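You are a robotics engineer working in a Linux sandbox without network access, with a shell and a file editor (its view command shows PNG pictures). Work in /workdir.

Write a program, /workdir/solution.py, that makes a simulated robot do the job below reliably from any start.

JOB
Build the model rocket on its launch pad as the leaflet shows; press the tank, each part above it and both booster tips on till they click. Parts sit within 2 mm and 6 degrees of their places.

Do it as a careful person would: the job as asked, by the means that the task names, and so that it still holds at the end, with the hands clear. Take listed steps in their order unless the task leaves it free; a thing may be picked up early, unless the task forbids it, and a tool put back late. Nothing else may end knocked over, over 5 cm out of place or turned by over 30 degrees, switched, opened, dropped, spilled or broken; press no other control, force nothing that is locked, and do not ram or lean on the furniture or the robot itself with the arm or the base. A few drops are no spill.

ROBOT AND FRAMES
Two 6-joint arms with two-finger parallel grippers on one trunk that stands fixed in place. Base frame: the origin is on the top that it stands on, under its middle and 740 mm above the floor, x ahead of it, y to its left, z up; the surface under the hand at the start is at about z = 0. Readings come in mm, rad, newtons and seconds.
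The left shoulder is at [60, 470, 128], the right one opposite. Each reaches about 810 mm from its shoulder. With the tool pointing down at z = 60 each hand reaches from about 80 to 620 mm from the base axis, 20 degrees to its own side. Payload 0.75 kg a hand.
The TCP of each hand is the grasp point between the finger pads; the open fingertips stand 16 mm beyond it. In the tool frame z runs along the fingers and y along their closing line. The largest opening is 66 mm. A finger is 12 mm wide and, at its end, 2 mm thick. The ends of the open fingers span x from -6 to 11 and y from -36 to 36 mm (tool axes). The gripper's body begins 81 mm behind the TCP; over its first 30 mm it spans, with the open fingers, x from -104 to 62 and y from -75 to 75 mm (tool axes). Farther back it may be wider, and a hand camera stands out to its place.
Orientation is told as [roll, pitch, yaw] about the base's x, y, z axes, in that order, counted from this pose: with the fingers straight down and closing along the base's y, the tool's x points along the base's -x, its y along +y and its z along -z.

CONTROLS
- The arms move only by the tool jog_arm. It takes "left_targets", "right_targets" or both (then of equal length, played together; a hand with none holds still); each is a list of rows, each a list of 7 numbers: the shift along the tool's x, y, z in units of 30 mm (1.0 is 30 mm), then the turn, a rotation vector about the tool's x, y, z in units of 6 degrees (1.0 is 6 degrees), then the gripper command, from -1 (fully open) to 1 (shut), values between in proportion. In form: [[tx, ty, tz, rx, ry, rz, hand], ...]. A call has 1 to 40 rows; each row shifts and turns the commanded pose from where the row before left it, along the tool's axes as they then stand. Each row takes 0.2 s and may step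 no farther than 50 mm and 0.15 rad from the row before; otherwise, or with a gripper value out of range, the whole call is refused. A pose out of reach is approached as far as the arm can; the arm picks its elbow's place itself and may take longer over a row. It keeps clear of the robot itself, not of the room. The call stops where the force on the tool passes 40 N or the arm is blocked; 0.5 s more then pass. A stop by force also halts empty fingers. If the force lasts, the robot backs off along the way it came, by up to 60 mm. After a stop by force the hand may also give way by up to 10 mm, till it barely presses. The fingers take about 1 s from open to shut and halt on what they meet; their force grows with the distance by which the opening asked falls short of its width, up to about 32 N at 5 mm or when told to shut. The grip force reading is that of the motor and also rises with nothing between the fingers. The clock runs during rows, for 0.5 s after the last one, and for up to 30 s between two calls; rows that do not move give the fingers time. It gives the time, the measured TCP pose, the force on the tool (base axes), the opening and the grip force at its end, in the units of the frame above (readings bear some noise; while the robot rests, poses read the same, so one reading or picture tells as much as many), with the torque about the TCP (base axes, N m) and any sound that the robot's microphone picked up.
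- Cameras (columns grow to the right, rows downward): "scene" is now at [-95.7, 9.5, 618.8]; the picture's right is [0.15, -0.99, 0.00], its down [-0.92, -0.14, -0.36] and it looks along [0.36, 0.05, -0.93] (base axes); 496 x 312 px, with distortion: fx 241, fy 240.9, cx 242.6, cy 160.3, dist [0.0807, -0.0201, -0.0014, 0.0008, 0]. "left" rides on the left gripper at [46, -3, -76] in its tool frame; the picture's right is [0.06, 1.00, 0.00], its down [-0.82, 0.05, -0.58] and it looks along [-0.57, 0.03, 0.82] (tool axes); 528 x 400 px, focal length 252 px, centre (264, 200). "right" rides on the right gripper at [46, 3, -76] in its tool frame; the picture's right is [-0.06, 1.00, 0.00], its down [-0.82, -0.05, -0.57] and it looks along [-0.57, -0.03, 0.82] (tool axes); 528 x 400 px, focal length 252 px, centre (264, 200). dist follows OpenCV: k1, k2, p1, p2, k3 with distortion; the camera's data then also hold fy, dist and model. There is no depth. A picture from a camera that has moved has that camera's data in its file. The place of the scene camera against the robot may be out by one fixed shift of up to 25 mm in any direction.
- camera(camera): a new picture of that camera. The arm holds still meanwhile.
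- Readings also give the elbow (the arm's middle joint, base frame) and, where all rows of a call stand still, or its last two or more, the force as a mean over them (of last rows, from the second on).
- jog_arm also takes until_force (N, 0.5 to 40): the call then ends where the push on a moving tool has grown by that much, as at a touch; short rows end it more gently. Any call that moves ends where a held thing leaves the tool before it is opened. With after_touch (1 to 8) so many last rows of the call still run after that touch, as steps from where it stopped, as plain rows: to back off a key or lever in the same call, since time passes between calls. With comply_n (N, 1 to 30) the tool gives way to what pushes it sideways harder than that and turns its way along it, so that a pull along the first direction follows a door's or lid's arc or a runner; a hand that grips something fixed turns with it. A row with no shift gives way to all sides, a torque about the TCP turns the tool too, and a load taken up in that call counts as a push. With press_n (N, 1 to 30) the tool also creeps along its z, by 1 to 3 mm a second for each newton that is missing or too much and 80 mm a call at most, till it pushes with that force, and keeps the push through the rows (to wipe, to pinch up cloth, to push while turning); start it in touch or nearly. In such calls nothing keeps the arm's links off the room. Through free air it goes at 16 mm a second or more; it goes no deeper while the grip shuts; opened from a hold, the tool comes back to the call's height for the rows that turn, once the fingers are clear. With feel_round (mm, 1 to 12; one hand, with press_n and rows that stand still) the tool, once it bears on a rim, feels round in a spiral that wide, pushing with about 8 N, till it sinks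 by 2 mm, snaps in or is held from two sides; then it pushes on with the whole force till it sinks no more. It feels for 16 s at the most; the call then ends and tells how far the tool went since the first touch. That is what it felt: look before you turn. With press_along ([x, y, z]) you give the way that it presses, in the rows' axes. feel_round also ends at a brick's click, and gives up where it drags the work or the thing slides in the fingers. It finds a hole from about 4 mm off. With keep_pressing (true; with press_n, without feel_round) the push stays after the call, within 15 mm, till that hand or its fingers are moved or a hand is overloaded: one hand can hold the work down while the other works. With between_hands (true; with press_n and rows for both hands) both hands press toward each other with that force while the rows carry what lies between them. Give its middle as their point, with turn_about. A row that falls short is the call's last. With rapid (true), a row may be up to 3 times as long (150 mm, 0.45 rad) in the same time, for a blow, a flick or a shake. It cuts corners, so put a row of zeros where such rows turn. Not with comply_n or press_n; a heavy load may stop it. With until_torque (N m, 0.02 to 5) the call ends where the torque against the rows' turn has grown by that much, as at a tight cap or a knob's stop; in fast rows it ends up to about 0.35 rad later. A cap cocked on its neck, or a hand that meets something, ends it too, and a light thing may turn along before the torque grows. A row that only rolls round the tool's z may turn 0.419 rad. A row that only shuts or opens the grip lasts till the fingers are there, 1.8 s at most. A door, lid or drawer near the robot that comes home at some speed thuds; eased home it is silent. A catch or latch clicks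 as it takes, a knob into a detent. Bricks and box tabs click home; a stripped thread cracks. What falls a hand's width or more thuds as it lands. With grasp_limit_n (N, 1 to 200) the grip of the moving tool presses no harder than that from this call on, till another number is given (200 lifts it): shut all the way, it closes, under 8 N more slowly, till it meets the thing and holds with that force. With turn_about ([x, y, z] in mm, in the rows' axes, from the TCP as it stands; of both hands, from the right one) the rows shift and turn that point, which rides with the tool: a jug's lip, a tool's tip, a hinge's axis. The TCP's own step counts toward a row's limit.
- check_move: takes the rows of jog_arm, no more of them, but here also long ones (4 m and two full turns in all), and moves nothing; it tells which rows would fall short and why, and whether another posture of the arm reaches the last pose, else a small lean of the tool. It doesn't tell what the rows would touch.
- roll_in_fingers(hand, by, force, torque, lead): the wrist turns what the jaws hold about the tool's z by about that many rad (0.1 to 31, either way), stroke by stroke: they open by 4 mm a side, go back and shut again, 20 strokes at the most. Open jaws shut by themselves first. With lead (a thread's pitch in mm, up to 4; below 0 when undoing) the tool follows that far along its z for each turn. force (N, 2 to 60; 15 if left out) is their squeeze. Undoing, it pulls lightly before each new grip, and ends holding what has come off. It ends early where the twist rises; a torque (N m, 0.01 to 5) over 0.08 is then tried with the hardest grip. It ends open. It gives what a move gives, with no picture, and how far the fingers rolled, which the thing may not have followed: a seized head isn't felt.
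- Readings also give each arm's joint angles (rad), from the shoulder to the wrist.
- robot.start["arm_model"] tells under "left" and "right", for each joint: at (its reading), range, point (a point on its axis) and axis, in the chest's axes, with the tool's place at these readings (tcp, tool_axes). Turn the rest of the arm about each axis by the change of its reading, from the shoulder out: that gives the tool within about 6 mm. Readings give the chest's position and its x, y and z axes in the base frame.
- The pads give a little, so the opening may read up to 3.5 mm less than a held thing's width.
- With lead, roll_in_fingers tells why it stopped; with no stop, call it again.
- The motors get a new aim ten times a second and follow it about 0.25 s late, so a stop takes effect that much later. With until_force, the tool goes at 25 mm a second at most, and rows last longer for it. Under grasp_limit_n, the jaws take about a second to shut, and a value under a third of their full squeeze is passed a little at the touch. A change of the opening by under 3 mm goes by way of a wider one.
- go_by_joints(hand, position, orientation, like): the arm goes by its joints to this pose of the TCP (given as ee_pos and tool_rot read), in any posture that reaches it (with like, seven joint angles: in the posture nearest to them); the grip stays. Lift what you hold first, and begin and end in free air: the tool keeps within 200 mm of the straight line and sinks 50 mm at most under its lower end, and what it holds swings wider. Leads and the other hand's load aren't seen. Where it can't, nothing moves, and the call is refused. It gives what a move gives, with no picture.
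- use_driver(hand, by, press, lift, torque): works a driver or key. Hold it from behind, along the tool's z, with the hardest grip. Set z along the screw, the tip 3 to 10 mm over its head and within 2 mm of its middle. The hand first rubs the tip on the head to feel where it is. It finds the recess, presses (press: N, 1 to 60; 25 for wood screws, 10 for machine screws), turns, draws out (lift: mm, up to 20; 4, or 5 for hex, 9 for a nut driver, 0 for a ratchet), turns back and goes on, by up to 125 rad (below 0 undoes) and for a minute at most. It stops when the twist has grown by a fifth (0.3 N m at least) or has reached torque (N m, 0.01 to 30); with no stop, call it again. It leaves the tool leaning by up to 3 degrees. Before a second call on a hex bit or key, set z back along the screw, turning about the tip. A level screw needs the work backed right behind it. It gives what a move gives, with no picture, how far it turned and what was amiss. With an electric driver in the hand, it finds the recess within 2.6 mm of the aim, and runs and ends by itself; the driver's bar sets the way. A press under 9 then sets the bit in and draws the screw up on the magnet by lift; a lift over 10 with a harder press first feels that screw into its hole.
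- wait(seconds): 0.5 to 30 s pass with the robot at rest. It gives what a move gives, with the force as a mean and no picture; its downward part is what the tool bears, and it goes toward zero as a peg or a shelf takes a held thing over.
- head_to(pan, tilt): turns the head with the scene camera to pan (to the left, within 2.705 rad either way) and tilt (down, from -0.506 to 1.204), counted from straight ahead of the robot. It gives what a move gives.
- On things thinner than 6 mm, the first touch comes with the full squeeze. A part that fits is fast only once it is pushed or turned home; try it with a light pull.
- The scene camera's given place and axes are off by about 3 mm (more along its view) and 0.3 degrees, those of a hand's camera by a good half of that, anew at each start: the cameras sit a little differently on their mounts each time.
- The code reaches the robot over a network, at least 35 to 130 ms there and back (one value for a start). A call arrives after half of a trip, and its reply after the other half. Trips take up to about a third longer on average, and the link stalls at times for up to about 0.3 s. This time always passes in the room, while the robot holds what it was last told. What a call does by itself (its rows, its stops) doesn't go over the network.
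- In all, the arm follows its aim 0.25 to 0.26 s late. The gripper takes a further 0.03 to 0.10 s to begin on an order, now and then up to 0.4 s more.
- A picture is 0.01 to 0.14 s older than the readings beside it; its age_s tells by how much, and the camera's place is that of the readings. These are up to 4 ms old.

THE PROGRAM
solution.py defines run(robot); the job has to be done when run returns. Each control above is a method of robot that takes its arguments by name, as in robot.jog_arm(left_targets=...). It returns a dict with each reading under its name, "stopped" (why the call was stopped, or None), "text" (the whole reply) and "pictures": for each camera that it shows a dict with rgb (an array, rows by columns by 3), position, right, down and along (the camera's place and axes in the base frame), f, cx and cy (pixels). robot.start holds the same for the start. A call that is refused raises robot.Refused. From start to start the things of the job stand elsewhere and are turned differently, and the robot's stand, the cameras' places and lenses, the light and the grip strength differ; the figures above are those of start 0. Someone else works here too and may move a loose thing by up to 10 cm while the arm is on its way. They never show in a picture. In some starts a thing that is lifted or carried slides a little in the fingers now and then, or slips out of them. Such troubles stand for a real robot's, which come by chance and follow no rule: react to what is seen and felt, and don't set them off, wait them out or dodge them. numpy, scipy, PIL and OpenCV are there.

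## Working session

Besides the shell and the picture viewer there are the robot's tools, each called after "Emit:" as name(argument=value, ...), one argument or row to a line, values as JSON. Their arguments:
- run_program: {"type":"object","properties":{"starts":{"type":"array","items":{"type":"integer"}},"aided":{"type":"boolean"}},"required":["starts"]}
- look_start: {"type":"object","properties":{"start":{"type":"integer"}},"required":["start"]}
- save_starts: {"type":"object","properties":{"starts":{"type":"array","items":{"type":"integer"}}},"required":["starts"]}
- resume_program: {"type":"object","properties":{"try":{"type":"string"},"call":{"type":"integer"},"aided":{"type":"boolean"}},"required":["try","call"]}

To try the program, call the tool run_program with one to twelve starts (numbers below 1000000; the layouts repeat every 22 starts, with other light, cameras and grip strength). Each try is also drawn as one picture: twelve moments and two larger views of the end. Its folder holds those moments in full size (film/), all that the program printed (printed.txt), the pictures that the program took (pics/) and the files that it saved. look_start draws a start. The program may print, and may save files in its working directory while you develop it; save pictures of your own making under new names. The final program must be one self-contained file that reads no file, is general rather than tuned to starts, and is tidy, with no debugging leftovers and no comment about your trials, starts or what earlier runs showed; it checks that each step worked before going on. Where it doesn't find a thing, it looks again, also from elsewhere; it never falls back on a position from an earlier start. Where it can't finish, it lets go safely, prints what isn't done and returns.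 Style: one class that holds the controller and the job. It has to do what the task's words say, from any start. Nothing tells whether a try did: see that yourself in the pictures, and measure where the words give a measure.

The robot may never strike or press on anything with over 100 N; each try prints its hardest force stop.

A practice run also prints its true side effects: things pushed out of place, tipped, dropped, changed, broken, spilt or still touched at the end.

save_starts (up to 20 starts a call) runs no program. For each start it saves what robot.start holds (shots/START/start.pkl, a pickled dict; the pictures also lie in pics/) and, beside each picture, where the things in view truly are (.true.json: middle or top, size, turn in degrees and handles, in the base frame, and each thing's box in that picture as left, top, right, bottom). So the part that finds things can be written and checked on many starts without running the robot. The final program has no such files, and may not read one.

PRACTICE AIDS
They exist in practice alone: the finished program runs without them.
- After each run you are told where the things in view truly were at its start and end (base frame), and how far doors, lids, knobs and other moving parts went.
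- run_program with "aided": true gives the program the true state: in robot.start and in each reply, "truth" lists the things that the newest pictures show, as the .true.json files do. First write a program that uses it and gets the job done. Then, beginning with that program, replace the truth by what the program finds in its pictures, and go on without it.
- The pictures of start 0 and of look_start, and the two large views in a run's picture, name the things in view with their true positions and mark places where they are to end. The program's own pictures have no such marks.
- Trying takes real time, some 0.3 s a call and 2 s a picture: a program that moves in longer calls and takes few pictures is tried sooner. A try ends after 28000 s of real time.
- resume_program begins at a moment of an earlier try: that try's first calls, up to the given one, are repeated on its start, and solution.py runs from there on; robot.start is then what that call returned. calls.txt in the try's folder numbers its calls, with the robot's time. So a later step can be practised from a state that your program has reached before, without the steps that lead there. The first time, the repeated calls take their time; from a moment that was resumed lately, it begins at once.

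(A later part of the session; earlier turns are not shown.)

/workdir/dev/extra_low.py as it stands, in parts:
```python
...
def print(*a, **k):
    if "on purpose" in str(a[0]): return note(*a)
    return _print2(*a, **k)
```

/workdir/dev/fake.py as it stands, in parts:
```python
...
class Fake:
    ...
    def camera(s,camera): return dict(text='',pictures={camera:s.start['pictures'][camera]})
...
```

```bash
cd /workdir; cat src/g_class3.py; cat dev/harness.py
```

```text
    # -------------------------------------------------------------------------------- planning

    def reach_cost(self, arm, tool, rise):
        """The strain of holding the tool here and `rise` above, or infinity if out of reach."""
        joints, spare = backward(arm, tool)
        above, spare_above = backward(arm, shift(UP * rise) @ tool)
        spare = min(spare, spare_above)
        if spare < 8 or not (self.within_limits(arm, joints) and self.within_limits(arm, above)):
            return np.inf
        slant = np.arccos(np.clip(-tool[2, 2], -1, 1))
        mishaps = sum(np.abs(joints - earlier).max() < 0.22 for earlier in arm.mishaps)
        return (2 * max(1 - spare / 70, 0) ** 2 + 0.08 * joints[5] ** 2 + 3 * max(abs(joints[5]) - 2.7, 0)
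                + 2.5 * slant ** 2 + 0.5 * joints[3] ** 2 + 3 * mishaps)

    def sight_cost(self, arm, tool, station):
        """The drawback of having the station's landmark beyond the upper edge of the hand's picture."""
        _, down, along = apply(inverse(shift(UP * station.rise) @ tool @ arm.camera), station.landmark)
        return 80 * max(np.arctan2(-down, along) - 0.67, 0)

    def best_turn(self, arm, station, grasp, bound=np.inf):
        """Of the turns that a station allows, the best to hold a part in: (cost, the part's frame)."""
        frames = [station.frame @ turned for turned in turned_frames(station.turns * (bound > 0))]
        costs = [self.reach_cost(arm, each @ grasp, station.rise) for each in frames]
        if station.landmark is not None:
            costs = [cost + self.sight_cost(arm, each @ grasp, station) for cost, each in zip(costs, frames)]
        best = (np.inf, None)
        for index in np.argsort(costs):
            if costs[index] >= min(best[0], bound):
                break
            tools = [shift(UP * up) @ frames[index] @ grasp for up in (0, station.rise / 2)]
            gap = min(self.clearance(arm, joints_for(arm, tool)[0], station.opening) for tool in tools)
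            cost = costs[index] + max(7 - gap, 0) ** 2 / 8 + 3 * max(2 - gap, 0)
            if cost < best[0]:
                best = (cost, frames[index])
        return best

    def table_station(self, part, frame):
        opening = min(part.width + 20, FULL_OPENING)
        return Record(frame=frame, turns=part.symmetry, rise=40, opening=opening, landmark=None)

    def seat_station(self, part, seat):
        frame, top = self.rocket.frame @ seat, apply(self.rocket.frame, UP * self.rocket.shape.height)
        return Record(frame=frame, turns=part.symmetry, rise=part.entry + 15, opening=part.width + 10, landmark=top)

    def best_grasp(self, part, stations, arms, bound=np.inf):
        """The arm and grasp that serve all stations best; the grasp is told for the first one."""
        best = Record(cost=np.inf)
        for lean, arm, turn in product(part.leans, arms, part.turns):
            grasp, cost, frames = grasp_frame(part, turn, lean), part.turns[turn] + part.leans[lean], []
            for station in stations:
                strain, frame = self.best_turn(arm, station, grasp, bound - cost)
                cost, frames = cost + strain, frames + [frame]
                if cost >= bound:
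                    break
            else:
                best, bound = Record(cost=cost, arm=arm, grasp=inverse(stations[0].frame) @ frames[0] @ grasp), cost
        return best

    def plan_for(self, thing, seat, arms):
        """The best way to take a part to a seat: in one go, or else by way of a new grip."""
        standing, fallen, thing.part = PARTS[thing.kind], is_fallen(thing.frame), handling(thing)
        source, goal = self.table_station(thing.part, thing.frame), self.seat_station(standing, seat)
        plan, regrip = Record(cost=np.inf) if fallen else self.best_grasp(standing, [source, goal], arms), False
        if plan.cost > REGRIP_COST:
            first = self.best_grasp(thing.part, [source], arms)
            first.cost += REGRIP_COST + self.best_grasp(standing, [goal], self.arms).cost
            if first.cost < plan.cost:
                plan, regrip = first, True
        plan.thing, plan.seat, plan.regrip = thing, seat, regrip
        return plan

    def plan(self, kind):
        """The next part of a kind with its seat, chosen so that the others can follow."""
        things = [thing for thing in self.things if thing.kind == kind]
        seats = [seat for seat in PARTS[kind].seats if not any(np.allclose(seat, each.seat) for each in self.mounted)]
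        plans = [[self.plan_for(thing, seat, self.arms) for seat in seats] for thing in things]
        rows, columns = linear_sum_assignment([[min(plan.cost, 1e3) for plan in row] for row in plans])
        return min((plans[row][column] for row, column in zip(rows, columns)),
                   key=lambda plan: (plan.thing.seat is None, plan.cost))

    def free_spot(self, arm):
        """The tool frame that puts the held part on a clear spot, turned to suit the next grip."""
        thing, standing, best = arm.held, PARTS[arm.held.kind], (np.inf, None)
        rest = landing(thing.part, thing.shape, arm.grip)
        wanted = self.best_grasp(standing, [self.seat_station(standing, thing.seat)], self.arms)
        for spot, turned in product(FREE_SPOTS, turned_frames(ROUND)):
            frame, cost = spot @ turned @ rest, length((spot - self.rocket.frame)[:2, 3]) / 150
            station = Record(frame=frame, turns=1, rise=40, opening=thing.part.width + LEEWAY, landmark=None)
            cost += self.best_turn(arm, station, inverse(arm.grip), best[0] - cost)[0]
            if cost < best[0]:
                balls = np.pad(apply(frame, thing.shape.corners), ((0, 0), (0, 1)))
                room = min(shape_distance(each.shape, each.frame, balls) for each in self.things if each is not thing)
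                cost += max(35 - room, 0) ** 2 / 50
            if cost < best[0] and is_fallen(rest):
                cost += self.best_grasp(thing.part, [self.table_station(thing.part, frame)], [arm], best[0] - cost).cost
            elif cost < best[0] and wanted.cost < np.inf:
                station = self.table_station(standing, spot @ turned @ resting(thing.shape, np.eye(3)))
                cost += self.best_turn(wanted.arm, station, wanted.grasp, best[0] - cost)[0]
            if cost < best[0]:
                best = (cost, frame @ inverse(arm.grip))
        if best[1] is None:
            raise RuntimeError(f"there is no place to put the {thing.kind} down")
        return best[1]


# ======== dev harness (not part of the final program)
import pickle as _pk, time as _time, traceback as _tb, copy as _copy, os as _os
np.set_printoptions(suppress=True, linewidth=200, precision=2)
_LOG = []; _N = [0]; _F = open("trace.txt", "w", buffering=1); _T = [0.0]
def note(*a): print(f"[{_N[0]} t{_T[0]:.0f}]", *a, file=_F)
_print = print
def print(*a, **k):
    if "file" in k: return _print(*a, **k)
    note(*a)
    if not str(a[0]).startswith(" "): _print(*a)
class _Proxy:
    def __init__(s, r): s._r = r; s.start = r.start; s.Refused = r.Refused
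    def __getattr__(s, name):
        def f(**k):
            try: o = getattr(s._r, name)(**k)
            except s._r.Refused as e:
                _N[0] += 1; note("REFUSED", name, str(e)[:300]); raise
            _N[0] += 1; _T[0] = o.get("time", _T[0])
            if name == "check_move":
                if "fall short" in o["text"]: note("  check_move", o["text"][:200])
                return o
            d = dict(o)
            if "pictures" in d: d["pictures"] = {c: {**p, "rgb": cv2.imencode(".png", p["rgb"])[1]} for c, p in d["pictures"].items()}
            _LOG.append(("call", _N[0], name, k, d))
            extra = [l for l in o["text"].split("\n") if any(w in l for w in ("heard", "out of reach", "stopp", "left the", "slip"))]
            if o.get("truth") and name == "camera":
                _LOG.append(("truth", _N[0], o["truth"]))
                if k["camera"] == "scene":
                    for t in o["truth"]:
                        if t.get("tilt", 0) > 3: note("   TRUTH", t["name"], t["centre"], "tilt", t["tilt"], "yaw", t["yaw"])
            if o.get("stopped") or extra: note("!", name, o.get("stopped"), [l[:250] for l in extra])
            return o
        return f
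_C = []; _FITS = []; _is_good = is_good; _best_fit = best_fit
def best_fit(view, shape, expected, covariance):
    fit = _best_fit(view, shape, expected, covariance); _FITS.append(fit); del _FITS[:-4]
    _C.append(f"{fit.score:.2f}/{fit.matched:.0f}/{colour_share(view, shape, fit.frame):.2f}"); return fit
def _deg(T): return np.r_[T[:3, 3], rotvec(T[:3, :3]) / DEG].round(1)
class _Dev(RocketBuilder):
    def _rec(s, what, arm, view, thing, ok, **k):
        _LOG.append(("fit", _N[0], what, dict(kind=thing.kind, mounted=[(m.kind, m.frame.copy()) for m in s.mounted], frame=thing.frame.copy(), cam=s.tool(arm) @ arm.camera, tool=s.tool(arm), hand=arm.hand, width=s.width(arm), ok=ok, joints=arm.joints, errors=arm.errors, fit=s.__dict__.get("_fit"), cam0=view.frame.copy(), held=None if arm.held is None else (arm.held.kind, arm.grip.copy()), **k)))
    def absorb(s, arm, thing, fit):
        s._fit = fit; s._inn = twist_between(thing.frame, fit.frame) * [1, 1, 1, 1 / DEG, 1 / DEG, 1 / DEG]
        RocketBuilder.absorb(s, arm, thing, fit)
    def locate(s, arm, view, thing, *a, **k):
        _C.clear(); s._inn = None; t = _time.process_time(); before = thing.frame
        ok = RocketBuilder.locate(s, arm, view, thing, *a, **k)
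        note("  locate", arm.hand[0], thing.kind, ok, middle_of(thing).round(1), "tilt %.0f az %.0f yaw %.0f" % (np.arccos(min(thing.frame[2, 2], 1)) / DEG, np.arctan2(thing.frame[1, 2], thing.frame[0, 2]) / DEG * is_fallen(thing.frame), yaw_between(np.eye(4), thing.frame) / DEG), "moved %.1f" % length(thing.frame[:3, 3] - before[:3, 3]), "inn", None if s._inn is None else s._inn.round(1), *(_C[:5] if len(_C) < 6 else [c[2:4] for c in _C]), "best %.2f" % s._fit.score if ok else "", "%.1fs" % (_time.process_time() - t))
        s._rec("locate", arm, view, thing, ok); return ok
    def check_grip(s, arm, view, *a, **k):
        _C.clear(); thing = arm.held; g = arm.grip
        ok = RocketBuilder.check_grip(s, arm, view, *a, **k)
        h = PARTS[thing.kind].hold
        note("  grip", thing.kind, ok, "w", s.width(arm), "hold", (apply(arm.grip, h) - PINCH).round(1), "axis", (arm.grip[:2, 2] / DEG).round(1), "chg", (apply(arm.grip, (0, 0, 0)) - apply(g, (0, 0, 0))).round(1), (rotvec(arm.grip[:3, :3] @ g[:3, :3].T) / DEG).round(1), *_C)
        s._rec("grip", arm, view, thing, ok); return ok
    def settle(s, arm, target, tolerance, point=PINCH):
        n = _N[0]; r = RocketBuilder.settle(s, arm, target, tolerance, point)
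        note("  settle", tolerance, _N[0] - n, (apply(s.tool(arm), point) - apply(target, point)).round(1), "bias", (arm.bias * 1000).round()); return r
    def height_over(s, arm, seat):
        m = s.miss(arm, s.tool_over(arm, seat, 0), arm.grip[:3, 3])
        if s.__dict__.get("_last") != _N[0]: note("  ins", arm.held.kind, arm.push, m.round(1), (twist_between(s.tool_over(arm, seat, 0), s.tool(arm))[3:] / DEG).round(1), s.readings[f"{arm.hand}_wrist_force"])
        s._last = _N[0]; return RocketBuilder.height_over(s, arm, seat)
    def enter(s, arm, seat, aside):
        note(" enter", arm.held.kind, aside); s._seat = seat; return RocketBuilder.enter(s, arm, seat, aside)
    def clings(s, arm, thing, tool):
        _C.clear(); _FITS.clear(); r = RocketBuilder.clings(s, arm, thing, tool)
        note("  clings", thing.kind, r, "w", s.width(arm), "rise %.1f" % ((s.tool(arm) @ arm.grip)[2, 3] - thing.frame[2, 3]), *_C, *[(f.frame[:3, 3] - thing.frame[:3, 3]).round(1) for f in _FITS]); return r
    def click_home(s, arm, seat, wary):
        r = RocketBuilder.click_home(s, arm, seat, wary); note(" click", arm.held.kind, r, "%.1f" % s.height_over(arm, seat)); return r
    def slide_home(s, arm, seat):
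        r = RocketBuilder.slide_home(s, arm, seat); note(" slide", arm.held.kind, r, "%.1f" % s.height_over(arm, seat)); return r
    def inspect(s, arm, thing, seat):
        try: return RocketBuilder.inspect(s, arm, thing, seat)
        finally: note(" inspect", thing.kind, (twist_between(s.rocket.frame @ seat, thing.frame) * [1, 1, 1, 1 / DEG, 1 / DEG, 1 / DEG]).round(1))
    def seek(s, view, thing, *a):
        lost, b = thing.lost, middle_of(thing); RocketBuilder.seek(s, view, thing, *a)
        note(" seek", thing.kind, "lost" if lost else "vacated", b.round(), "->", middle_of(thing).round(), "yaw %.0f" % (yaw_between(np.eye(4), thing.frame) / DEG))
    def set_down(s, arm):
        note(" set_down", arm.held.kind); return RocketBuilder.set_down(s, arm)
    def free_spot(s, arm):
        r = landing(arm.held.part, arm.held.shape, arm.grip); note(" landing tilt %.0f lean %.0f" % (np.arccos(min(r[2, 2], 1)) / DEG, np.arctan2(-arm.grip[0, 2], -arm.grip[2, 2]) / DEG)); return RocketBuilder.free_spot(s, arm)
    def plan(s, kind, *a, **k):
        t = _time.process_time(); p = RocketBuilder.plan(s, kind, *a, **k)
        if p.cost < np.inf: note("plan", kind, p.arm.hand, "cost %.1f" % p.cost, "at", p.thing.frame[:3, 3].round(), "lean", round(np.arctan2(-p.grasp[2, 0], -p.grasp[2, 2]) / DEG), "regrip" * p.regrip, "%.1fs" % (_time.process_time() - t))
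        else: note("plan", kind, "inf")
        return p
    def _dump(s):
        st = {k: v for k, v in s.__dict__.items() if k not in ("robot", "readings", "setbacks") and not k.startswith("_")}
        if s.scene: st["scene"] = Record(image=s.scene.image.astype(np.float16))
        _pk.dump(st, open(f"state_{_N[0]}.pkl", "wb"))
    def survey(s):
        if not any(a.held for a in s.arms) and s.__dict__.get("_dumped") != _N[0]: s._dump()
        s._dumped = _N[0]; return RocketBuilder.survey(s)
    def mount(s, kind, *a, **k):
        note("==== step", len(s.mounted), kind, "cpu %.0f" % _time.process_time())
        return RocketBuilder.mount(s, kind, *a, **k)
def run(robot):
    cv2.setNumThreads(1); r = _Proxy(robot)
    if RESUME:
        b = _Dev.__new__(_Dev); b.__dict__.update(_pk.load(open(f"/workdir/runs/{RESUME[0]}/state_{RESUME[1]}.pkl", "rb"))); b.robot = r; b.setbacks = (RuntimeError, ValueError, cv2.error, r.Refused); _N[0] = RESUME[1]
        b.readings = {}
        for e in _pk.load(open(f"/workdir/runs/{RESUME[0]}/log.pkl", "rb")):
            if e[0] == "call" and e[1] <= RESUME[1]: b.readings.update(e[4])
        _LOG.append(("call", _N[0], "resume", {}, {k: v for k, v in b.readings.items() if k != "pictures"}))
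        if b.scene: b.scene.image = b.scene.image.astype(np.float32)
        for t in b.things: t.part = PARTS.get(t.kind)
        for t in b.things: t.shape = joined([(SHAPES["pad"], np.eye(4))] + [(SHAPES[m.kind], m.frame) for m in b.mounted]) if t is b.rocket and b.mounted else SHAPES[t.kind]
    else: b = _Dev(r)
    try:
        if RESUME:
            all(b.mount(k) for k in [k for k, p in PARTS.items() for _ in p.seats][len(b.mounted):]); [b.withdraw(a) for a in b.arms]
        else: b.build()
    except Exception: note(_tb.format_exc()); _print(_tb.format_exc()[-150:])
    finally:
        note("errors", *[(a.errors * np.r_[np.full(12, 1 / DEG), 1, 1, 1, np.full(3, 1 / DEG)]).round(1) for a in b.arms], "cpu %.0f" % _time.process_time())
        _pk.dump(_LOG, open("log.pkl", "wb"))
```

Emit:
run_program(
  starts=[2207,4408,6609,8810,11011,13212,15413,17614,19815,22016,24217,26401],
)

```text
start 2207: the program ran to its end; ended at 642 s after 560 calls; force stops 0; side effects: none; picture: runs/038_start2207/film.png
truly, at the start (base frame, mm): launch pad middle [149.0, -10.0, 18.0], turned -86.0 degrees; tail section middle [23.0, -315.0, 36.0], turned -163.0 degrees; fin middle [58.0, 284.0, 32.0], turned -2.0 degrees; fin middle [56.0, 238.0, 32.0], turned -2.0 degrees; fin middle [55.0, 192.0, 32.0], turned -2.0 degrees; fin middle [53.0, 146.0, 32.0], turned -2.0 degrees; booster middle [231.0, 341.0, 48.0], turned -152.0 degrees; booster middle [219.0, 245.0, 53.0], turned 126.0 degrees; fuel tank middle [194.0, -278.0, 34.0], turned 107.0 degrees; booster tip middle [67.0, -139.0, 15.0], turned -162.0 degrees; booster tip middle [279.0, -135.0, 15.0], turned -100.0 degrees; stage adapter middle [154.0, 118.0, 16.0], turned -70.0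 degrees; upper stage middle [309.0, 25.0, 25.0], turned 0.0 degrees; nose cone middle [262.0, -382.0, 24.0], turned 46.0 degrees; leaflet middle [476.0, 19.0, 133.0], turned -86.0 degrees; booster stand middle [236.0, 242.0, 18.0], turned -84.0 degrees
truly, at the end (base frame, mm): launch pad middle [149.0, -10.0, 18.0], turned -86.0 degrees; tail section middle [149.0, -10.0, 52.0], turned 94.0 degrees; fin middle [121.0, -42.0, 49.0], turned -131.0 degrees; fin middle [117.0, 17.0, 49.0], turned 139.0 degrees; fin middle [177.0, 21.0, 49.0], turned 49.0 degrees; booster middle [146.0, 31.0, 78.0], turned 161.0 degrees; booster middle [151.0, -50.0, 78.0], turned 99.0 degrees; fuel tank middle [149.0, -10.0, 110.0], turned 93.0 degrees; booster tip middle [151.0, -50.0, 133.0], turned -180.0 degrees; booster tip middle [146.0, 31.0, 133.0], turned -63.0 degrees; stage adapter middle [149.0, -10.0, 150.0], turned -97.0 degrees; upper stage middle [149.0, -10.0, 181.0], turned -26.0 degrees; nose cone middle [149.0, -10.0, 220.0], turned 18.0 degrees; booster stand middle [236.0, 242.0, 18.0], turned -84.0 degrees; fin rack middle [55.0, 226.0, 8.0], turned -92.0 degrees
Setback: the tip is not where it was.
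The rocket is built.

start 4408: the program ran to its end; ended at 725 s after 591 calls; force stops 0; side effects: none; picture: runs/038_start4408/film.png
truly, at the start (base frame, mm): launch pad middle [160.0, -24.0, 18.0], turned -8.0 degrees; tail section middle [112.0, -287.0, 36.0], turned 104.0 degrees; fin middle [98.0, 247.0, 32.0], turned -37.0 degrees; fin middle [70.0, 211.0, 32.0], turned -37.0 degrees; fin middle [42.0, 174.0, 32.0], turned -37.0 degrees; fin middle [14.0, 137.0, 32.0], turned -37.0 degrees; booster middle [314.0, 324.0, 48.0], turned -131.0 degrees; booster middle [288.0, -145.0, 48.0], turned -120.0 degrees; fuel tank middle [214.0, -262.0, 34.0], turned 54.0 degrees; booster tip middle [2.0, -147.0, 15.0], turned 49.0 degrees; booster tip middle [237.0, 390.0, 15.0], turned -65.0 degrees; stage adapter middle [303.0, 101.0, 16.0], turned -176.0 degrees; upper stage middle [223.0, -436.0, 25.0], turned 140.0 degrees; nose cone middle [203.0, -163.0, 24.0], turned -101.0 degrees; leaflet middle [498.0, -19.0, 133.0], turned -93.0 degrees; booster stand middle [244.0, 245.0, 18.0], turned -90.0 degrees
truly, at the end (base frame, mm): launch pad middle [160.0, -24.0, 18.0], turned -9.0 degrees; tail section middle [160.0, -24.0, 52.0], turned -9.0 degrees; fin middle [126.0, -49.0, 49.0], turned -144.0 degrees; fin middle [185.0, -58.0, 49.0], turned -54.0 degrees; fin middle [194.0, 0.0, 49.0], turned 35.0 degrees; fin middle [135.0, 10.0, 49.0], turned 126.0 degrees; booster middle [120.0, -18.0, 78.0], turned 51.0 degrees; booster middle [200.0, -31.0, 78.0], turned -14.0 degrees; fuel tank middle [160.0, -24.0, 110.0], turned -9.0 degrees; booster tip middle [200.0, -30.0, 133.0], turned -66.0 degrees; booster tip middle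 [120.0, -18.0, 133.0], turned 136.0 degrees; stage adapter middle [160.0, -24.0, 150.0], turned 99.0 degrees; upper stage middle [160.0, -24.0, 181.0], turned 132.0 degrees; nose cone middle [160.0, -25.0, 220.0], turned -81.0 degrees; booster stand middle [244.0, 245.0, 18.0], turned -90.0 degrees; fin rack middle [59.0, 200.0, 8.0], turned -127.0 degrees
Setback: the fin needs another grip to reach its seat.
The rocket is built.

start 6609: the program ran to its end; ended at 685 s after 580 calls; force stops 0; side effects: none; picture: runs/038_start6609/film.png
truly, at the start (base frame, mm): launch pad middle [172.0, -17.0, 18.0], turned -92.0 degrees; tail section middle [121.0, -146.0, 36.0], turned -137.0 degrees; fin middle [125.0, 264.0, 32.0], turned 0.0 degrees; fin middle [125.0, 218.0, 32.0], turned 0.0 degrees; fin middle [125.0, 172.0, 32.0], turned 0.0 degrees; fin middle [125.0, 126.0, 32.0], turned 0.0 degrees; booster middle [219.0, 101.0, 48.0], turned 126.0 degrees; booster middle [93.0, 360.0, 48.0], turned 122.0 degrees; fuel tank middle [64.0, -261.0, 34.0], turned 32.0 degrees; booster tip middle [298.0, -38.0, 15.0], turned 48.0 degrees; booster tip middle [42.0, 109.0, 15.0], turned -128.0 degrees; stage adapter middle [243.0, -178.0, 16.0], turned -16.0 degrees; upper stage middle [309.0, 81.0, 25.0], turned 11.0 degrees; nose cone middle [232.0, -390.0, 24.0], turned 95.0 degrees; booster stand middle [244.0, 245.0, 18.0], turned -90.0 degrees; leaflet middle [455.0, 62.0, 133.0], turned -91.0 degrees
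truly, at the end (base frame, mm): launch pad middle [172.0, -18.0, 18.0], turned -92.0 degrees; tail section middle [172.0, -18.0, 52.0], turned -92.0 degrees; fin middle [143.0, 12.0, 49.0], turned 133.0 degrees; fin middle [141.0, -47.0, 49.0], turned -137.0 degrees; fin middle [202.0, 11.0, 49.0], turned 43.0 degrees; booster middle [171.0, -59.0, 78.0], turned 111.0 degrees; booster middle [173.0, 22.0, 78.0], turned -69.0 degrees; fuel tank middle [172.0, -18.0, 110.0], turned -91.0 degrees; booster tip middle [171.0, -58.0, 133.0], turned 58.0 degrees; booster tip middle [173.0, 22.0, 133.0], turned -156.0 degrees; stage adapter middle [172.0, -18.0, 150.0], turned 32.0 degrees; upper stage middle [172.0, -18.0, 181.0], turned -11.0 degrees; nose cone middle [172.0, -18.0, 220.0], turned 167.0 degrees; booster stand middle [244.0, 245.0, 18.0], turned -90.0 degrees; fin rack middle [123.0, 205.0, 8.0], turned -90.0 degrees
The rocket is built.

start 8810: the program ran to its end; ended at 660 s after 548 calls; force stops 0; side effects: none; picture: runs/038_start8810/film.png
truly, at the start (base frame, mm): launch pad middle [150.0, -13.0, 18.0], turned -86.0 degrees; tail section middle [43.0, -265.0, 36.0], turned -85.0 degrees; fin middle [115.0, 253.0, 32.0], turned -22.0 degrees; fin middle [98.0, 210.0, 32.0], turned -22.0 degrees; fin middle [80.0, 168.0, 32.0], turned -22.0 degrees; fin middle [63.0, 125.0, 32.0], turned -22.0 degrees; booster middle [335.0, 221.0, 48.0], turned -172.0 degrees; booster middle [220.0, 134.0, 48.0], turned 81.0 degrees; fuel tank middle [368.0, -415.0, 34.0], turned -58.0 degrees; booster tip middle [268.0, -56.0, 15.0], turned -114.0 degrees; booster tip middle [112.0, 332.0, 15.0], turned 13.0 degrees; stage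 adapter middle [286.0, 78.0, 16.0], turned -113.0 degrees; upper stage middle [80.0, -336.0, 25.0], turned 171.0 degrees; nose cone middle [232.0, -262.0, 24.0], turned 174.0 degrees; leaflet middle [480.0, 67.0, 133.0], turned -87.0 degrees; booster stand middle [244.0, 245.0, 18.0], turned -90.0 degrees
truly, at the end (base frame, mm): launch pad middle [150.0, -13.0, 18.0], turned -86.0 degrees; tail section middle [150.0, -14.0, 52.0], turned -85.0 degrees; fin middle [178.0, 18.0, 49.0], turned 50.0 degrees; fin middle [119.0, 14.0, 49.0], turned 140.0 degrees; fin middle [123.0, -45.0, 49.0], turned -130.0 degrees; booster middle [153.0, -53.0, 78.0], turned 147.0 degrees; booster middle [147.0, 26.0, 78.0], turned 56.0 degrees; fuel tank middle [150.0, -14.0, 110.0], turned -86.0 degrees; booster tip middle [153.0, -53.0, 133.0], turned -95.0 degrees; booster tip middle [147.0, 26.0, 133.0], turned -28.0 degrees; stage adapter middle [150.0, -13.0, 150.0], turned -61.0 degrees; upper stage middle [150.0, -13.0, 181.0], turned 90.0 degrees; nose cone middle [150.0, -13.0, 220.0], turned 131.0 degrees; booster stand middle [244.0, 245.0, 18.0], turned -90.0 degrees; fin rack middle [89.0, 194.0, 8.0], turned -112.0 degrees
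The rocket is built.

start 11011: the program ran to its end; ended at 667 s after 593 calls; force stops 0; side effects: none; picture: runs/038_start11011/film.png
truly, at the start (base frame, mm): launch pad middle [163.0, 22.0, 18.0], turned -106.0 degrees; tail section middle [308.0, -100.0, 36.0], turned 86.0 degrees; fin middle [140.0, 330.0, 32.0], turned 5.0 degrees; fin middle [144.0, 284.0, 32.0], turned 5.0 degrees; fin middle [148.0, 238.0, 32.0], turned 5.0 degrees; fin middle [152.0, 192.0, 32.0], turned 5.0 degrees; booster middle [280.0, 440.0, 48.0], turned -41.0 degrees; booster middle [316.0, 351.0, 48.0], turned 13.0 degrees; fuel tank middle [81.0, -136.0, 34.0], turned 15.0 degrees; booster tip middle [323.0, 149.0, 15.0], turned -36.0 degrees; booster tip middle [52.0, 259.0, 15.0], turned -85.0 degrees; stage adapter middle [313.0, 27.0, 16.0], turned -123.0 degrees; upper stage middle [230.0, -166.0, 25.0], turned -65.0 degrees; nose cone middle [294.0, -188.0, 24.0], turned 2.0 degrees; booster stand middle [244.0, 295.0, 18.0], turned -90.0 degrees; fin rack middle [145.0, 261.0, 8.0], turned -85.0 degrees
truly, at the end (base frame, mm): launch pad middle [162.0, 22.0, 18.0], turned -106.0 degrees; tail section middle [162.0, 22.0, 52.0], turned 74.0 degrees; fin middle [142.0, 59.0, 49.0], turned 119.0 degrees; fin middle [199.0, 43.0, 49.0], turned 29.0 degrees; fin middle [126.0, 1.0, 49.0], turned -151.0 degrees; fin middle [183.0, -15.0, 49.0], turned -61.0 degrees; booster middle [173.0, 61.0, 78.0], turned -138.0 degrees; booster middle [152.0, -17.0, 78.0], turned -62.0 degrees; fuel tank middle [162.0, 22.0, 110.0], turned 74.0 degrees; booster tip middle [173.0, 61.0, 133.0], turned -94.0 degrees; booster tip middle [152.0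, -17.0, 133.0], turned -85.0 degrees; stage adapter middle [162.0, 22.0, 150.0], turned 144.0 degrees; upper stage middle [162.0, 22.0, 181.0], turned -51.0 degrees; nose cone middle [162.0, 22.0, 220.0], turned 61.0 degrees; booster stand middle [244.0, 295.0, 18.0], turned -90.0 degrees; fin rack middle [143.0, 270.0, 8.0], turned -84.0 degrees
Setback: the tail is not where it was.
The rocket is built.

start 13212: the program ran to its end; ended at 668 s after 577 calls; force stops 0; side effects: none; picture: runs/038_start13212/film.png
truly, at the start (base frame, mm): launch pad middle [137.0, -2.0, 18.0], turned -176.0 degrees; tail section middle [114.0, -226.0, 36.0], turned 93.0 degrees; fin middle [138.0, 264.0, 32.0], turned 0.0 degrees; fin middle [138.0, 218.0, 32.0], turned 0.0 degrees; fin middle [138.0, 172.0, 32.0], turned 0.0 degrees; fin middle [138.0, 126.0, 32.0], turned 0.0 degrees; booster middle [275.0, 108.0, 48.0], turned -161.0 degrees; booster middle [445.0, 284.0, 48.0], turned -107.0 degrees; fuel tank middle [54.0, -319.0, 34.0], turned -175.0 degrees; booster tip middle [204.0, 341.0, 15.0], turned -38.0 degrees; booster tip middle [2.0, 84.0, 15.0], turned -136.0 degrees; stage adapter middle [288.0, -51.0, 16.0], turned -130.0 degrees; upper stage middle [262.0, -156.0, 25.0], turned -28.0 degrees; nose cone middle [295.0, -321.0, 24.0], turned 105.0 degrees; booster stand middle [244.0, 245.0, 18.0], turned -90.0 degrees; fin rack middle [137.0, 195.0, 8.0], turned -90.0 degrees
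truly, at the end (base frame, mm): launch pad middle [137.0, -1.0, 18.0], turned -176.0 degrees; tail section middle [136.0, -2.0, 52.0], turned -176.0 degrees; fin middle [168.0, -29.0, 49.0], turned -41.0 degrees; fin middle [109.0, -33.0, 49.0], turned -131.0 degrees; fin middle [164.0, 30.0, 49.0], turned 49.0 degrees; fin middle [105.0, 26.0, 49.0], turned 139.0 degrees; booster middle [96.0, -4.0, 78.0], turned 85.0 degrees; booster middle [177.0, 1.0, 78.0], turned 34.0 degrees; fuel tank middle [136.0, -2.0, 110.0], turned -176.0 degrees; booster tip middle [96.0, -4.0, 133.0], turned -3.0 degrees; booster tip middle [176.0, 1.0, 133.0], turned 106.0 degrees; stage adapter middle [136.0, -2.0, 150.0], turned -128.0 degrees; upper stage middle [136.0, -2.0, 181.0], turned -7.0 degrees; nose cone middle [136.0, -2.0, 220.0], turned 138.0 degrees; booster stand middle [244.0, 245.0, 18.0], turned -90.0 degrees; fin rack middle [136.0, 206.0, 8.0], turned -91.0 degrees
The rocket is built.

start 15413: the program ran to its end; ended at 502 s after 325 calls; force stops 2, the hardest at 59 N; side effects: rk tail on the floor; picture: runs/038_start15413/film.png
truly, at the start (base frame, mm): launch pad middle [234.0, 47.0, 18.0], turned -36.0 degrees; tail section middle [-2.0, -147.0, 36.0], turned 16.0 degrees; fin middle [69.0, 279.0, 32.0], turned -32.0 degrees; fin middle [45.0, 240.0, 32.0], turned -32.0 degrees; fin middle [21.0, 201.0, 32.0], turned -32.0 degrees; fin middle [-3.0, 162.0, 32.0], turned -32.0 degrees; booster middle [168.0, 245.0, 48.0], turned -162.0 degrees; booster middle [264.0, 230.0, 48.0], turned -149.0 degrees; fuel tank middle [178.0, -229.0, 34.0], turned 125.0 degrees; booster tip middle [236.0, -135.0, 15.0], turned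 6.0 degrees; booster tip middle [315.0, 219.0, 15.0], turned 175.0 degrees; stage adapter middle [292.0, -270.0, 16.0], turned -44.0 degrees; upper stage middle [124.0, -131.0, 25.0], turned 12.0 degrees; nose cone middle [83.0, -206.0, 24.0], turned 133.0 degrees; leaflet middle [485.0, 25.0, 133.0], turned -90.0 degrees; booster stand middle [244.0, 345.0, 18.0], turned -90.0 degrees
truly, at the end (base frame, mm): launch pad middle [234.0, 47.0, 18.0], turned -36.0 degrees; fin middle [69.0, 279.0, 32.0], turned -32.0 degrees; fin middle [45.0, 240.0, 32.0], turned -32.0 degrees; fin middle [21.0, 201.0, 32.0], turned -32.0 degrees; fin middle [-3.0, 162.0, 32.0], turned -32.0 degrees; booster middle [168.0, 245.0, 48.0], turned -162.0 degrees; booster middle [264.0, 230.0, 48.0], turned -149.0 degrees; fuel tank middle [178.0, -229.0, 34.0], turned 125.0 degrees; booster tip middle [236.0, -135.0, 15.0], turned 6.0 degrees; booster tip middle [315.0, 219.0, 15.0], turned 175.0 degrees; stage adapter middle [292.0, -270.0, 16.0], turned -44.0 degrees; upper stage middle [124.0, -131.0, 25.0], turned 12.0 degrees; nose cone middle [83.0, -206.0, 24.0], turned 133.0 degrees; booster stand middle [244.0, 345.0, 18.0], turned -90.0 degrees; fin rack middle [32.0, 221.0, 8.0], turned -122.0 degrees
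Setback: the right arm stopped short.
Setback: the tail stands otherwise than was planned for.
Setback: the tail is not to be seen.
Setback: the tail stands otherwise than was planned for.
Setback: the tail is not to be seen.
Setback: the tail stands otherwise than was planned for.
Setback: the tail is not to be seen.
Setback: the tail stands otherwise than was planned for.
Setback: the tail is not to be seen.
Setback: the tail stands otherwise than was planned for.
Setback: the right arm stopped short.
Setback: the right arm stopped short.
Setback: the tail is not to be seen.
Setback: the tail stands otherwise than was planned for.
Setback: the tail is not to be seen.
Setback: the tail stands otherwise than was planned for.
Setback: the tail is not to be seen.
Setback: the tail stands otherwise than was planned for.
Setback: the tail stands otherwise than was planned for.
Setback: the tail is not where it was.
Not done: tail, fin, fin, fin, fin, tank, booster, booster, tip, tip, adapter, upper stage, nose.

start 17614: the program ran to its end; ended at 670 s after 592 calls; force stops 0; side effects: none; picture: runs/038_start17614/film.png
truly, at the start (base frame, mm): launch pad middle [223.0, -5.0, 18.0], turned 37.0 degrees; tail section middle [57.0, -130.0, 36.0], turned -163.0 degrees; fin middle [114.0, 337.0, 32.0], turned 0.0 degrees; fin middle [114.0, 291.0, 32.0], turned 0.0 degrees; fin middle [114.0, 245.0, 32.0], turned 0.0 degrees; fin middle [115.0, 199.0, 32.0], turned 0.0 degrees; booster middle [372.0, 410.0, 48.0], turned 146.0 degrees; booster middle [300.0, 454.0, 48.0], turned -74.0 degrees; fuel tank middle [168.0, -182.0, 34.0], turned -15.0 degrees; booster tip middle [70.0, 63.0, 15.0], turned -68.0 degrees; booster tip middle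 [-21.0, 229.0, 15.0], turned 17.0 degrees; stage adapter middle [230.0, -290.0, 16.0], turned 118.0 degrees; upper stage middle [428.0, -223.0, 25.0], turned 170.0 degrees; nose cone middle [319.0, -247.0, 24.0], turned 129.0 degrees; leaflet middle [465.0, 132.0, 133.0], turned -82.0 degrees; booster stand middle [244.0, 345.0, 18.0], turned -90.0 degrees
truly, at the end (base frame, mm): launch pad middle [222.0, -1.0, 18.0], turned 37.0 degrees; tail section middle [222.0, -2.0, 52.0], turned -143.0 degrees; fin middle [228.0, 40.0, 49.0], turned 82.0 degrees; fin middle [217.0, -43.0, 49.0], turned -98.0 degrees; fin middle [264.0, -7.0, 49.0], turned -8.0 degrees; fin middle [181.0, 4.0, 49.0], turned 172.0 degrees; booster middle [255.0, 23.0, 78.0], turned -150.0 degrees; booster middle [190.0, -26.0, 78.0], turned 142.0 degrees; fuel tank middle [222.0, -2.0, 110.0], turned 37.0 degrees; booster tip middle [190.0, -26.0, 133.0], turned -103.0 degrees; booster tip middle [255.0, 23.0, 133.0], turned 156.0 degrees; stage adapter middle [222.0, -2.0, 150.0], turned 157.0 degrees; upper stage middle [222.0, -2.0, 181.0], turned -152.0 degrees; nose cone middle [222.0, -2.0, 220.0], turned 167.0 degrees; booster stand middle [244.0, 345.0, 18.0], turned -90.0 degrees; fin rack middle [113.0, 274.0, 8.0], turned -89.0 degrees
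The rocket is built.

start 19815: the program ran to its end; ended at 661 s after 561 calls; force stops 0; side effects: none; picture: runs/038_start19815/film.png
truly, at the start (base frame, mm): launch pad middle [170.0, 74.0, 18.0], turned -92.0 degrees; tail section middle [1.0, -225.0, 36.0], turned 51.0 degrees; fin middle [13.0, 254.0, 32.0], turned 11.0 degrees; fin middle [22.0, 208.0, 32.0], turned 11.0 degrees; fin middle [31.0, 163.0, 32.0], turned 11.0 degrees; fin middle [40.0, 118.0, 32.0], turned 11.0 degrees; booster middle [327.0, 441.0, 48.0], turned -163.0 degrees; booster middle [230.0, 227.0, 48.0], turned 68.0 degrees; fuel tank middle [228.0, -219.0, 34.0], turned -110.0 degrees; booster tip middle [342.0, -36.0, 15.0], turned 71.0 degrees; booster tip middle [334.0, 176.0, 15.0], turned 116.0 degrees; stage adapter middle [323.0, 67.0, 16.0], turned -12.0 degrees; upper stage middle [113.0, -155.0, 25.0], turned 129.0 degrees; nose cone middle [88.0, -53.0, 24.0], turned 47.0 degrees; booster stand middle [244.0, 345.0, 18.0], turned -90.0 degrees; leaflet middle [500.0, 92.0, 133.0], turned -92.0 degrees
truly, at the end (base frame, mm): launch pad middle [169.0, 73.0, 18.0], turned -92.0 degrees; tail section middle [169.0, 73.0, 52.0], turned 88.0 degrees; fin middle [138.0, 44.0, 49.0], turned -137.0 degrees; fin middle [141.0, 104.0, 49.0], turned 133.0 degrees; fin middle [200.0, 101.0, 49.0], turned 43.0 degrees; booster middle [167.0, 32.0, 78.0], turned 126.0 degrees; booster middle [171.0, 113.0, 78.0], turned 31.0 degrees; fuel tank middle [169.0, 73.0, 110.0], turned -93.0 degrees; booster tip middle [167.0, 32.0, 133.0], turned 121.0 degrees; booster tip middle [172.0, 113.0, 133.0], turned 69.0 degrees; stage adapter middle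 [169.0, 73.0, 150.0], turned -59.0 degrees; upper stage middle [169.0, 73.0, 181.0], turned 125.0 degrees; nose cone middle [169.0, 73.0, 220.0], turned 28.0 degrees; booster stand middle [244.0, 345.0, 18.0], turned -90.0 degrees; fin rack middle [25.0, 192.0, 8.0], turned -79.0 degrees
The rocket is built.

start 22016: the program ran to its end; ended at 662 s after 599 calls; force stops 0; side effects: none; picture: runs/038_start22016/film.png
truly, at the start (base frame, mm): launch pad middle [174.0, -15.0, 18.0], turned -87.0 degrees; tail section middle [209.0, -300.0, 36.0], turned 12.0 degrees; fin middle [100.0, 249.0, 32.0], turned -12.0 degrees; fin middle [90.0, 204.0, 32.0], turned -12.0 degrees; fin middle [81.0, 159.0, 32.0], turned -12.0 degrees; fin middle [72.0, 114.0, 32.0], turned -12.0 degrees; booster middle [185.0, 324.0, 48.0], turned -176.0 degrees; booster middle [114.0, 356.0, 48.0], turned 37.0 degrees; fuel tank middle [228.0, -399.0, 34.0], turned -14.0 degrees; booster tip middle [86.0, -224.0, 15.0], turned 26.0 degrees; booster tip middle [404.0, 259.0, 15.0], turned 120.0 degrees; stage adapter middle [1.0, -96.0, 16.0], turned -81.0 degrees; upper stage middle [357.0, -318.0, 25.0], turned -121.0 degrees; nose cone middle [217.0, -200.0, 24.0], turned 17.0 degrees; leaflet middle [449.0, -17.0, 133.0], turned -74.0 degrees; booster stand middle [244.0, 245.0, 18.0], turned -90.0 degrees
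truly, at the end (base frame, mm): launch pad middle [174.0, -15.0, 18.0], turned -87.0 degrees; tail section middle [174.0, -16.0, 52.0], turned 93.0 degrees; fin middle [205.0, -44.0, 49.0], turned -42.0 degrees; fin middle [143.0, 13.0, 49.0], turned 138.0 degrees; fin middle [146.0, -47.0, 49.0], turned -132.0 degrees; booster middle [176.0, -56.0, 78.0], turned 146.0 degrees; booster middle [172.0, 24.0, 78.0], turned 16.0 degrees; fuel tank middle [174.0, -16.0, 110.0], turned -87.0 degrees; booster tip middle [172.0, 24.0, 133.0], turned 29.0 degrees; booster tip middle [176.0, -56.0, 133.0], turned 50.0 degrees; stage adapter middle [174.0, -16.0, 150.0], turned 11.0 degrees; upper stage middle [174.0, -16.0, 181.0], turned -88.0 degrees; nose cone middle [174.0, -16.0, 220.0], turned 35.0 degrees; booster stand middle [244.0, 245.0, 18.0], turned -90.0 degrees; fin rack middle [86.0, 192.0, 8.0], turned -102.0 degrees
Setback: the upper stage is not where it was.
The rocket is built.

start 24217: the program ran to its end; ended at 686 s after 614 calls; force stops 0; side effects: none; picture: runs/038_start24217/film.png
truly, at the start (base frame, mm): launch pad middle [126.0, -172.0, 18.0], turned 138.0 degrees; tail section middle [218.0, -321.0, 36.0], turned 81.0 degrees; fin middle [101.0, 123.0, 32.0], turned 15.0 degrees; fin middle [113.0, 78.0, 32.0], turned 15.0 degrees; fin middle [125.0, 34.0, 32.0], turned 15.0 degrees; fin middle [136.0, -11.0, 32.0], turned 15.0 degrees; booster middle [328.0, 67.0, 48.0], turned 29.0 degrees; booster middle [236.0, 32.0, 48.0], turned 13.0 degrees; fuel tank middle [224.0, -444.0, 34.0], turned 43.0 degrees; booster tip middle [297.0, -234.0, 15.0], turned 19.0 degrees; booster tip middle [397.0, 159.0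, 15.0], turned -80.0 degrees; stage adapter middle [335.0, -369.0, 16.0], turned -43.0 degrees; upper stage middle [94.0, -338.0, 25.0], turned 66.0 degrees; nose cone middle [331.0, -153.0, 24.0], turned 90.0 degrees; leaflet middle [495.0, -152.0, 133.0], turned -87.0 degrees; booster stand middle [244.0, 145.0, 18.0], turned -90.0 degrees
truly, at the end (base frame, mm): launch pad middle [126.0, -172.0, 18.0], turned 137.0 degrees; tail section middle [126.0, -172.0, 52.0], turned 137.0 degrees; fin middle [124.0, -130.0, 49.0], turned 92.0 degrees; fin middle [168.0, -171.0, 49.0], turned 2.0 degrees; fin middle [84.0, -174.0, 49.0], turned -178.0 degrees; fin middle [128.0, -214.0, 49.0], turned -88.0 degrees; booster middle [97.0, -145.0, 78.0], turned -61.0 degrees; fuel tank middle [126.0, -172.0, 110.0], turned 137.0 degrees; booster tip middle [97.0, -146.0, 134.0], turned 3.0 degrees; stage adapter middle [126.0, -172.0, 150.0], turned 22.0 degrees; upper stage middle [126.0, -172.0, 181.0], turned 120.0 degrees; nose cone middle [126.0, -172.0, 220.0], turned 138.0 degrees; booster stand middle [244.0, 145.0, 18.0], turned -90.0 degrees; leaflet middle [495.0, -152.0, 133.0], turned -87.0 degrees
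Setback: the upper stage is not where it was.
The rocket is built.

start 26401: the program ran to its end; ended at 684 s after 573 calls; force stops 0; side effects: none; picture: runs/038_start26401/film.png
truly, at the start (base frame, mm): launch pad middle [156.0, 17.0, 18.0], turned -93.0 degrees; tail section middle [15.0, -143.0, 36.0], turned 9.0 degrees; fin middle [140.0, 329.0, 32.0], turned 2.0 degrees; fin middle [141.0, 283.0, 32.0], turned 2.0 degrees; fin middle [143.0, 237.0, 32.0], turned 2.0 degrees; fin middle [144.0, 191.0, 32.0], turned 2.0 degrees; booster middle [305.0, -47.0, 48.0], turned 129.0 degrees; booster middle [319.0, 42.0, 48.0], turned -60.0 degrees; fuel tank middle [155.0, -143.0, 34.0], turned 51.0 degrees; booster tip middle [248.0, 129.0, 15.0], turned -23.0 degrees; booster tip middle [8.0, 199.0, 15.0], turned 144.0 degrees; stage adapter middle [22.0, -290.0, 16.0], turned 90.0 degrees; upper stage middle [270.0, -221.0, 25.0], turned 9.0 degrees; nose cone middle [144.0, -311.0, 24.0], turned -69.0 degrees; leaflet middle [487.0, 3.0, 133.0], turned -84.0 degrees; booster stand middle [244.0, 295.0, 18.0], turned -90.0 degrees
truly, at the end (base frame, mm): launch pad middle [156.0, 17.0, 18.0], turned -93.0 degrees; tail section middle [156.0, 17.0, 52.0], turned -93.0 degrees; fin middle [128.0, 48.0, 49.0], turned 132.0 degrees; fin middle [124.0, -11.0, 49.0], turned -138.0 degrees; booster middle [154.0, -24.0, 78.0], turned 145.0 degrees; booster middle [158.0, 57.0, 78.0], turned -95.0 degrees; fuel tank middle [156.0, 17.0, 110.0], turned -93.0 degrees; booster tip middle [154.0, -24.0, 133.0], turned -42.0 degrees; booster tip middle [158.0, 57.0, 133.0], turned 155.0 degrees; stage adapter middle [156.0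, 17.0, 150.0], turned 102.0 degrees; upper stage middle [156.0, 17.0, 181.0], turned 52.0 degrees; nose cone middle [155.0, 17.0, 220.0], turned 91.0 degrees; booster stand middle [244.0, 295.0, 18.0], turned -90.0 degrees; fin rack middle [140.0, 267.0, 8.0], turned -88.0 degrees
The rocket is built.
```

```bash
cd /workdir; cp solution.py old/solution_final_b.py; ls runs/038_start15413 runs/038_start15413/film; ls runs/038_start15413/pics | grep png | tr '\n' ' '; head -70 runs/038_start15413/calls.txt | cut -c1-220
```

```text
runs/038_start15413:
calls.txt
film
film.png
pics
printed.txt
solution.py

runs/038_start15413/film:
00_0s.png
01_40s.png
02_73s.png
03_103s.png
04_144s.png
05_178s.png
06_251s.png
07_313s.png
08_365s.png
09_412s.png
10_445s.png
11_502s.png
000_left.png 000_right.png 000_scene.png 009_scene.png 013_right.png 016_right.png 020_right.png 026_right.png 031_right.png 034_right.png 048_scene.png 051_right.png 055_right.png 059_right.png 063_scene.png 067_right.png 070_right.png 074_right.png 079_right.png 083_scene.png 086_left.png 090_left.png 093_left.png 099_left.png 103_left.png 107_scene.png 110_right.png 114_right.png 117_right.png 120_right.png 124_scene.png 127_left.png 130_left.png 134_scene.png 137_right.png 140_right.png 144_right.png 147_right.png 150_scene.png 153_left.png 157_scene.png 160_left.png 166_right.png 169_right.png 173_right.png 176_scene.png 179_left.png 182_left.png 186_scene.png 189_right.png 192_right.png 200_right.png 209_right.png 213_right.png 224_scene.png 227_right.png 230_right.png 233_right.png 240_scene.png 243_right.png 246_right.png 249_right.png 252_right.png 256_scene.png 259_left.png 262_scene.png 265_left.png 268_left.png 271_left.png 274_left.png 278_scene.png 281_left.png 284_left.png 287_left.png 290_left.png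 294_scene.png 297_left.png 302_right.png 305_right.png 309_right.png 312_scene.png 315_left.png 318_left.png 321_left.png 324_left.png 328_scene.png 331_left.png 336_left.png 339_scene.png 342_left.png 347_left.png 356_left.png 1 0.8 s go_by_joints
2 1.5 s go_by_joints
3 2.8 s head_to
4 2.8 s check_move
5 5.8 s jog_arm
6 5.9 s check_move
7 9.9 s jog_arm
8 9.9 s camera
9 12.6 s check_move
10 17.5 s jog_arm
11 17.6 s camera
12 18.1 s check_move
13 21.6 s jog_arm
14 21.7 s camera
15 21.9 s check_move
16 27.8 s jog_arm
17 27.9 s camera
18 28.2 s check_move
19 34.1 s jog_arm
20 34.3 s check_move
21 38.6 s jog_arm
22 38.7 s camera
23 39.8 s jog_arm
24 39.9 s check_move
25 41.8 s jog_arm
26 41.9 s camera
27 43.0 s jog_arm
28 44.5 s jog_arm
29 44.5 s camera
30 45.6 s jog_arm
31 47.0 s jog_arm
32 48.1 s jog_arm
33 48.9 s go_by_joints
34 49.0 s check_move
35 51.0 s jog_arm
36 51.8 s go_by_joints
37 51.9 s check_move
38 56.7 s jog_arm
39 58.6 s jog_arm
40 58.6 s camera
41 58.9 s check_move
42 63.3 s jog_arm
43 63.3 s camera
44 65.2 s check_move
45 67.1 s jog_arm
46 67.2 s camera
47 69.0 s check_move
48 72.5 s jog_arm
49 72.6 s camera
50 74.9 s check_move
51 80.7 s jog_arm
52 80.7 s camera
53 81.3 s check_move
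54 86.3 s jog_arm
55 86.3 s camera
56 88.2 s check_move
57 90.1 s jog_arm
58 90.2 s camera
59 92.1 s check_move
60 95.7 s jog_arm
61 95.7 s camera
62 97.6 s check_move
63 103.0 s jog_arm
64 103.0 s camera
65 104.8 s check_move
66 109.6 s jog_arm
67 109.6 s camera
68 109.9 s check_move
69 114.3 s jog_arm
70 114.3 s camera
```

View /workdir/runs/038_start15413/film.png

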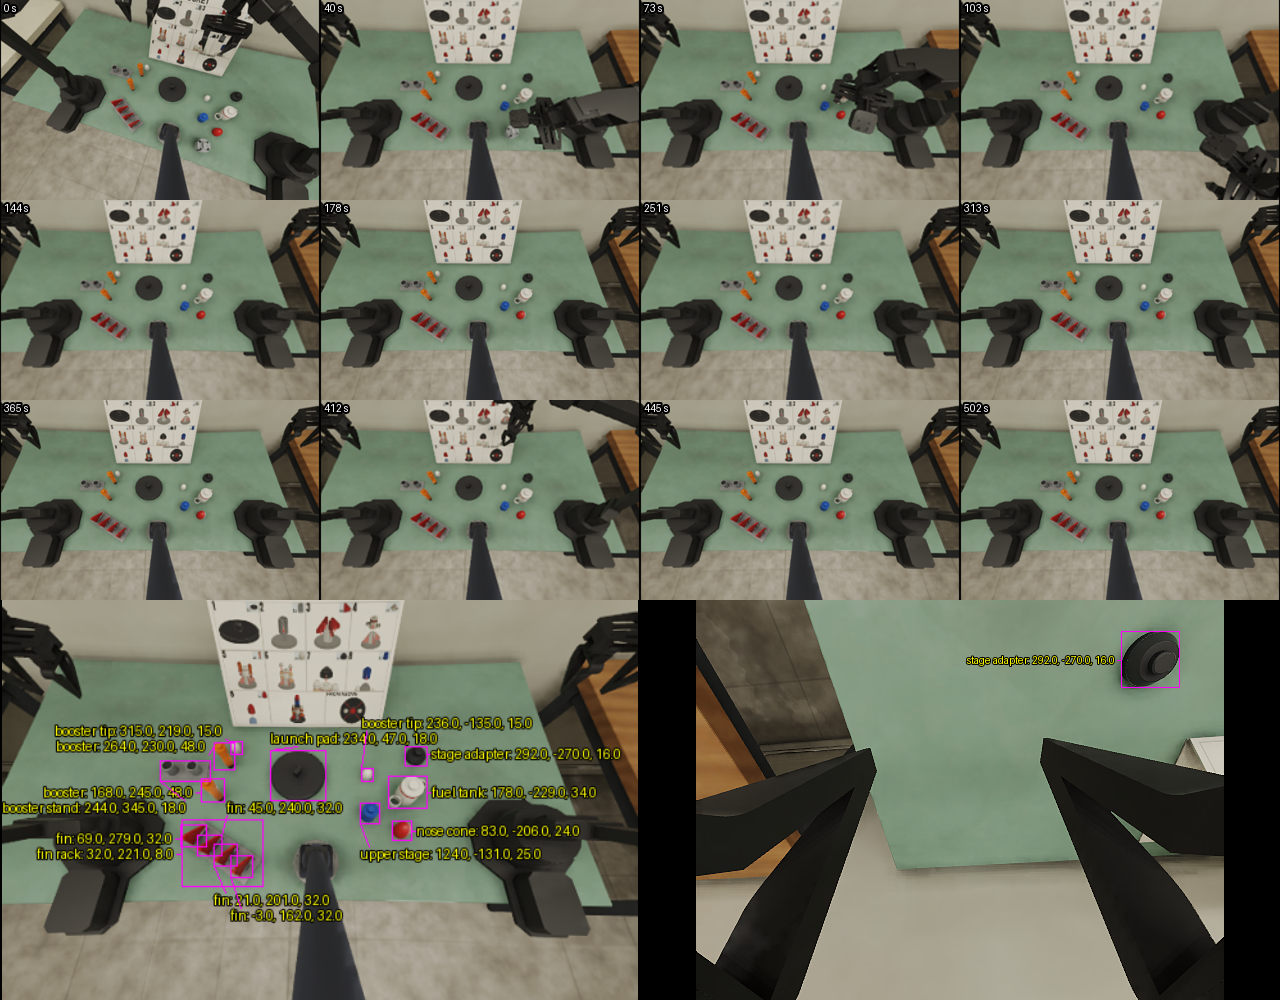

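```bash
cd /workdir; grep -n go_by_joints runs/038_start15413/calls.txt; cat > solution.py <<'E'
def run(robot):
    print(robot.start["stopped"]); print(robot.start["text"][:900])
    for _ in range(6):
        r = robot.camera(camera="scene"); print(r["time"], r["text"].partition("heard:")[2][:80])
        r = robot.wait(seconds=0.5); print(r["time"], r["text"].partition("heard:")[2][:80])
E
```

```text
1:1 0.8 s go_by_joints
2:2 1.5 s go_by_joints
33:33 48.9 s go_by_joints
36:36 51.8 s go_by_joints
191:191 289.1 s go_by_joints
206:206 309.8 s go_by_joints
```

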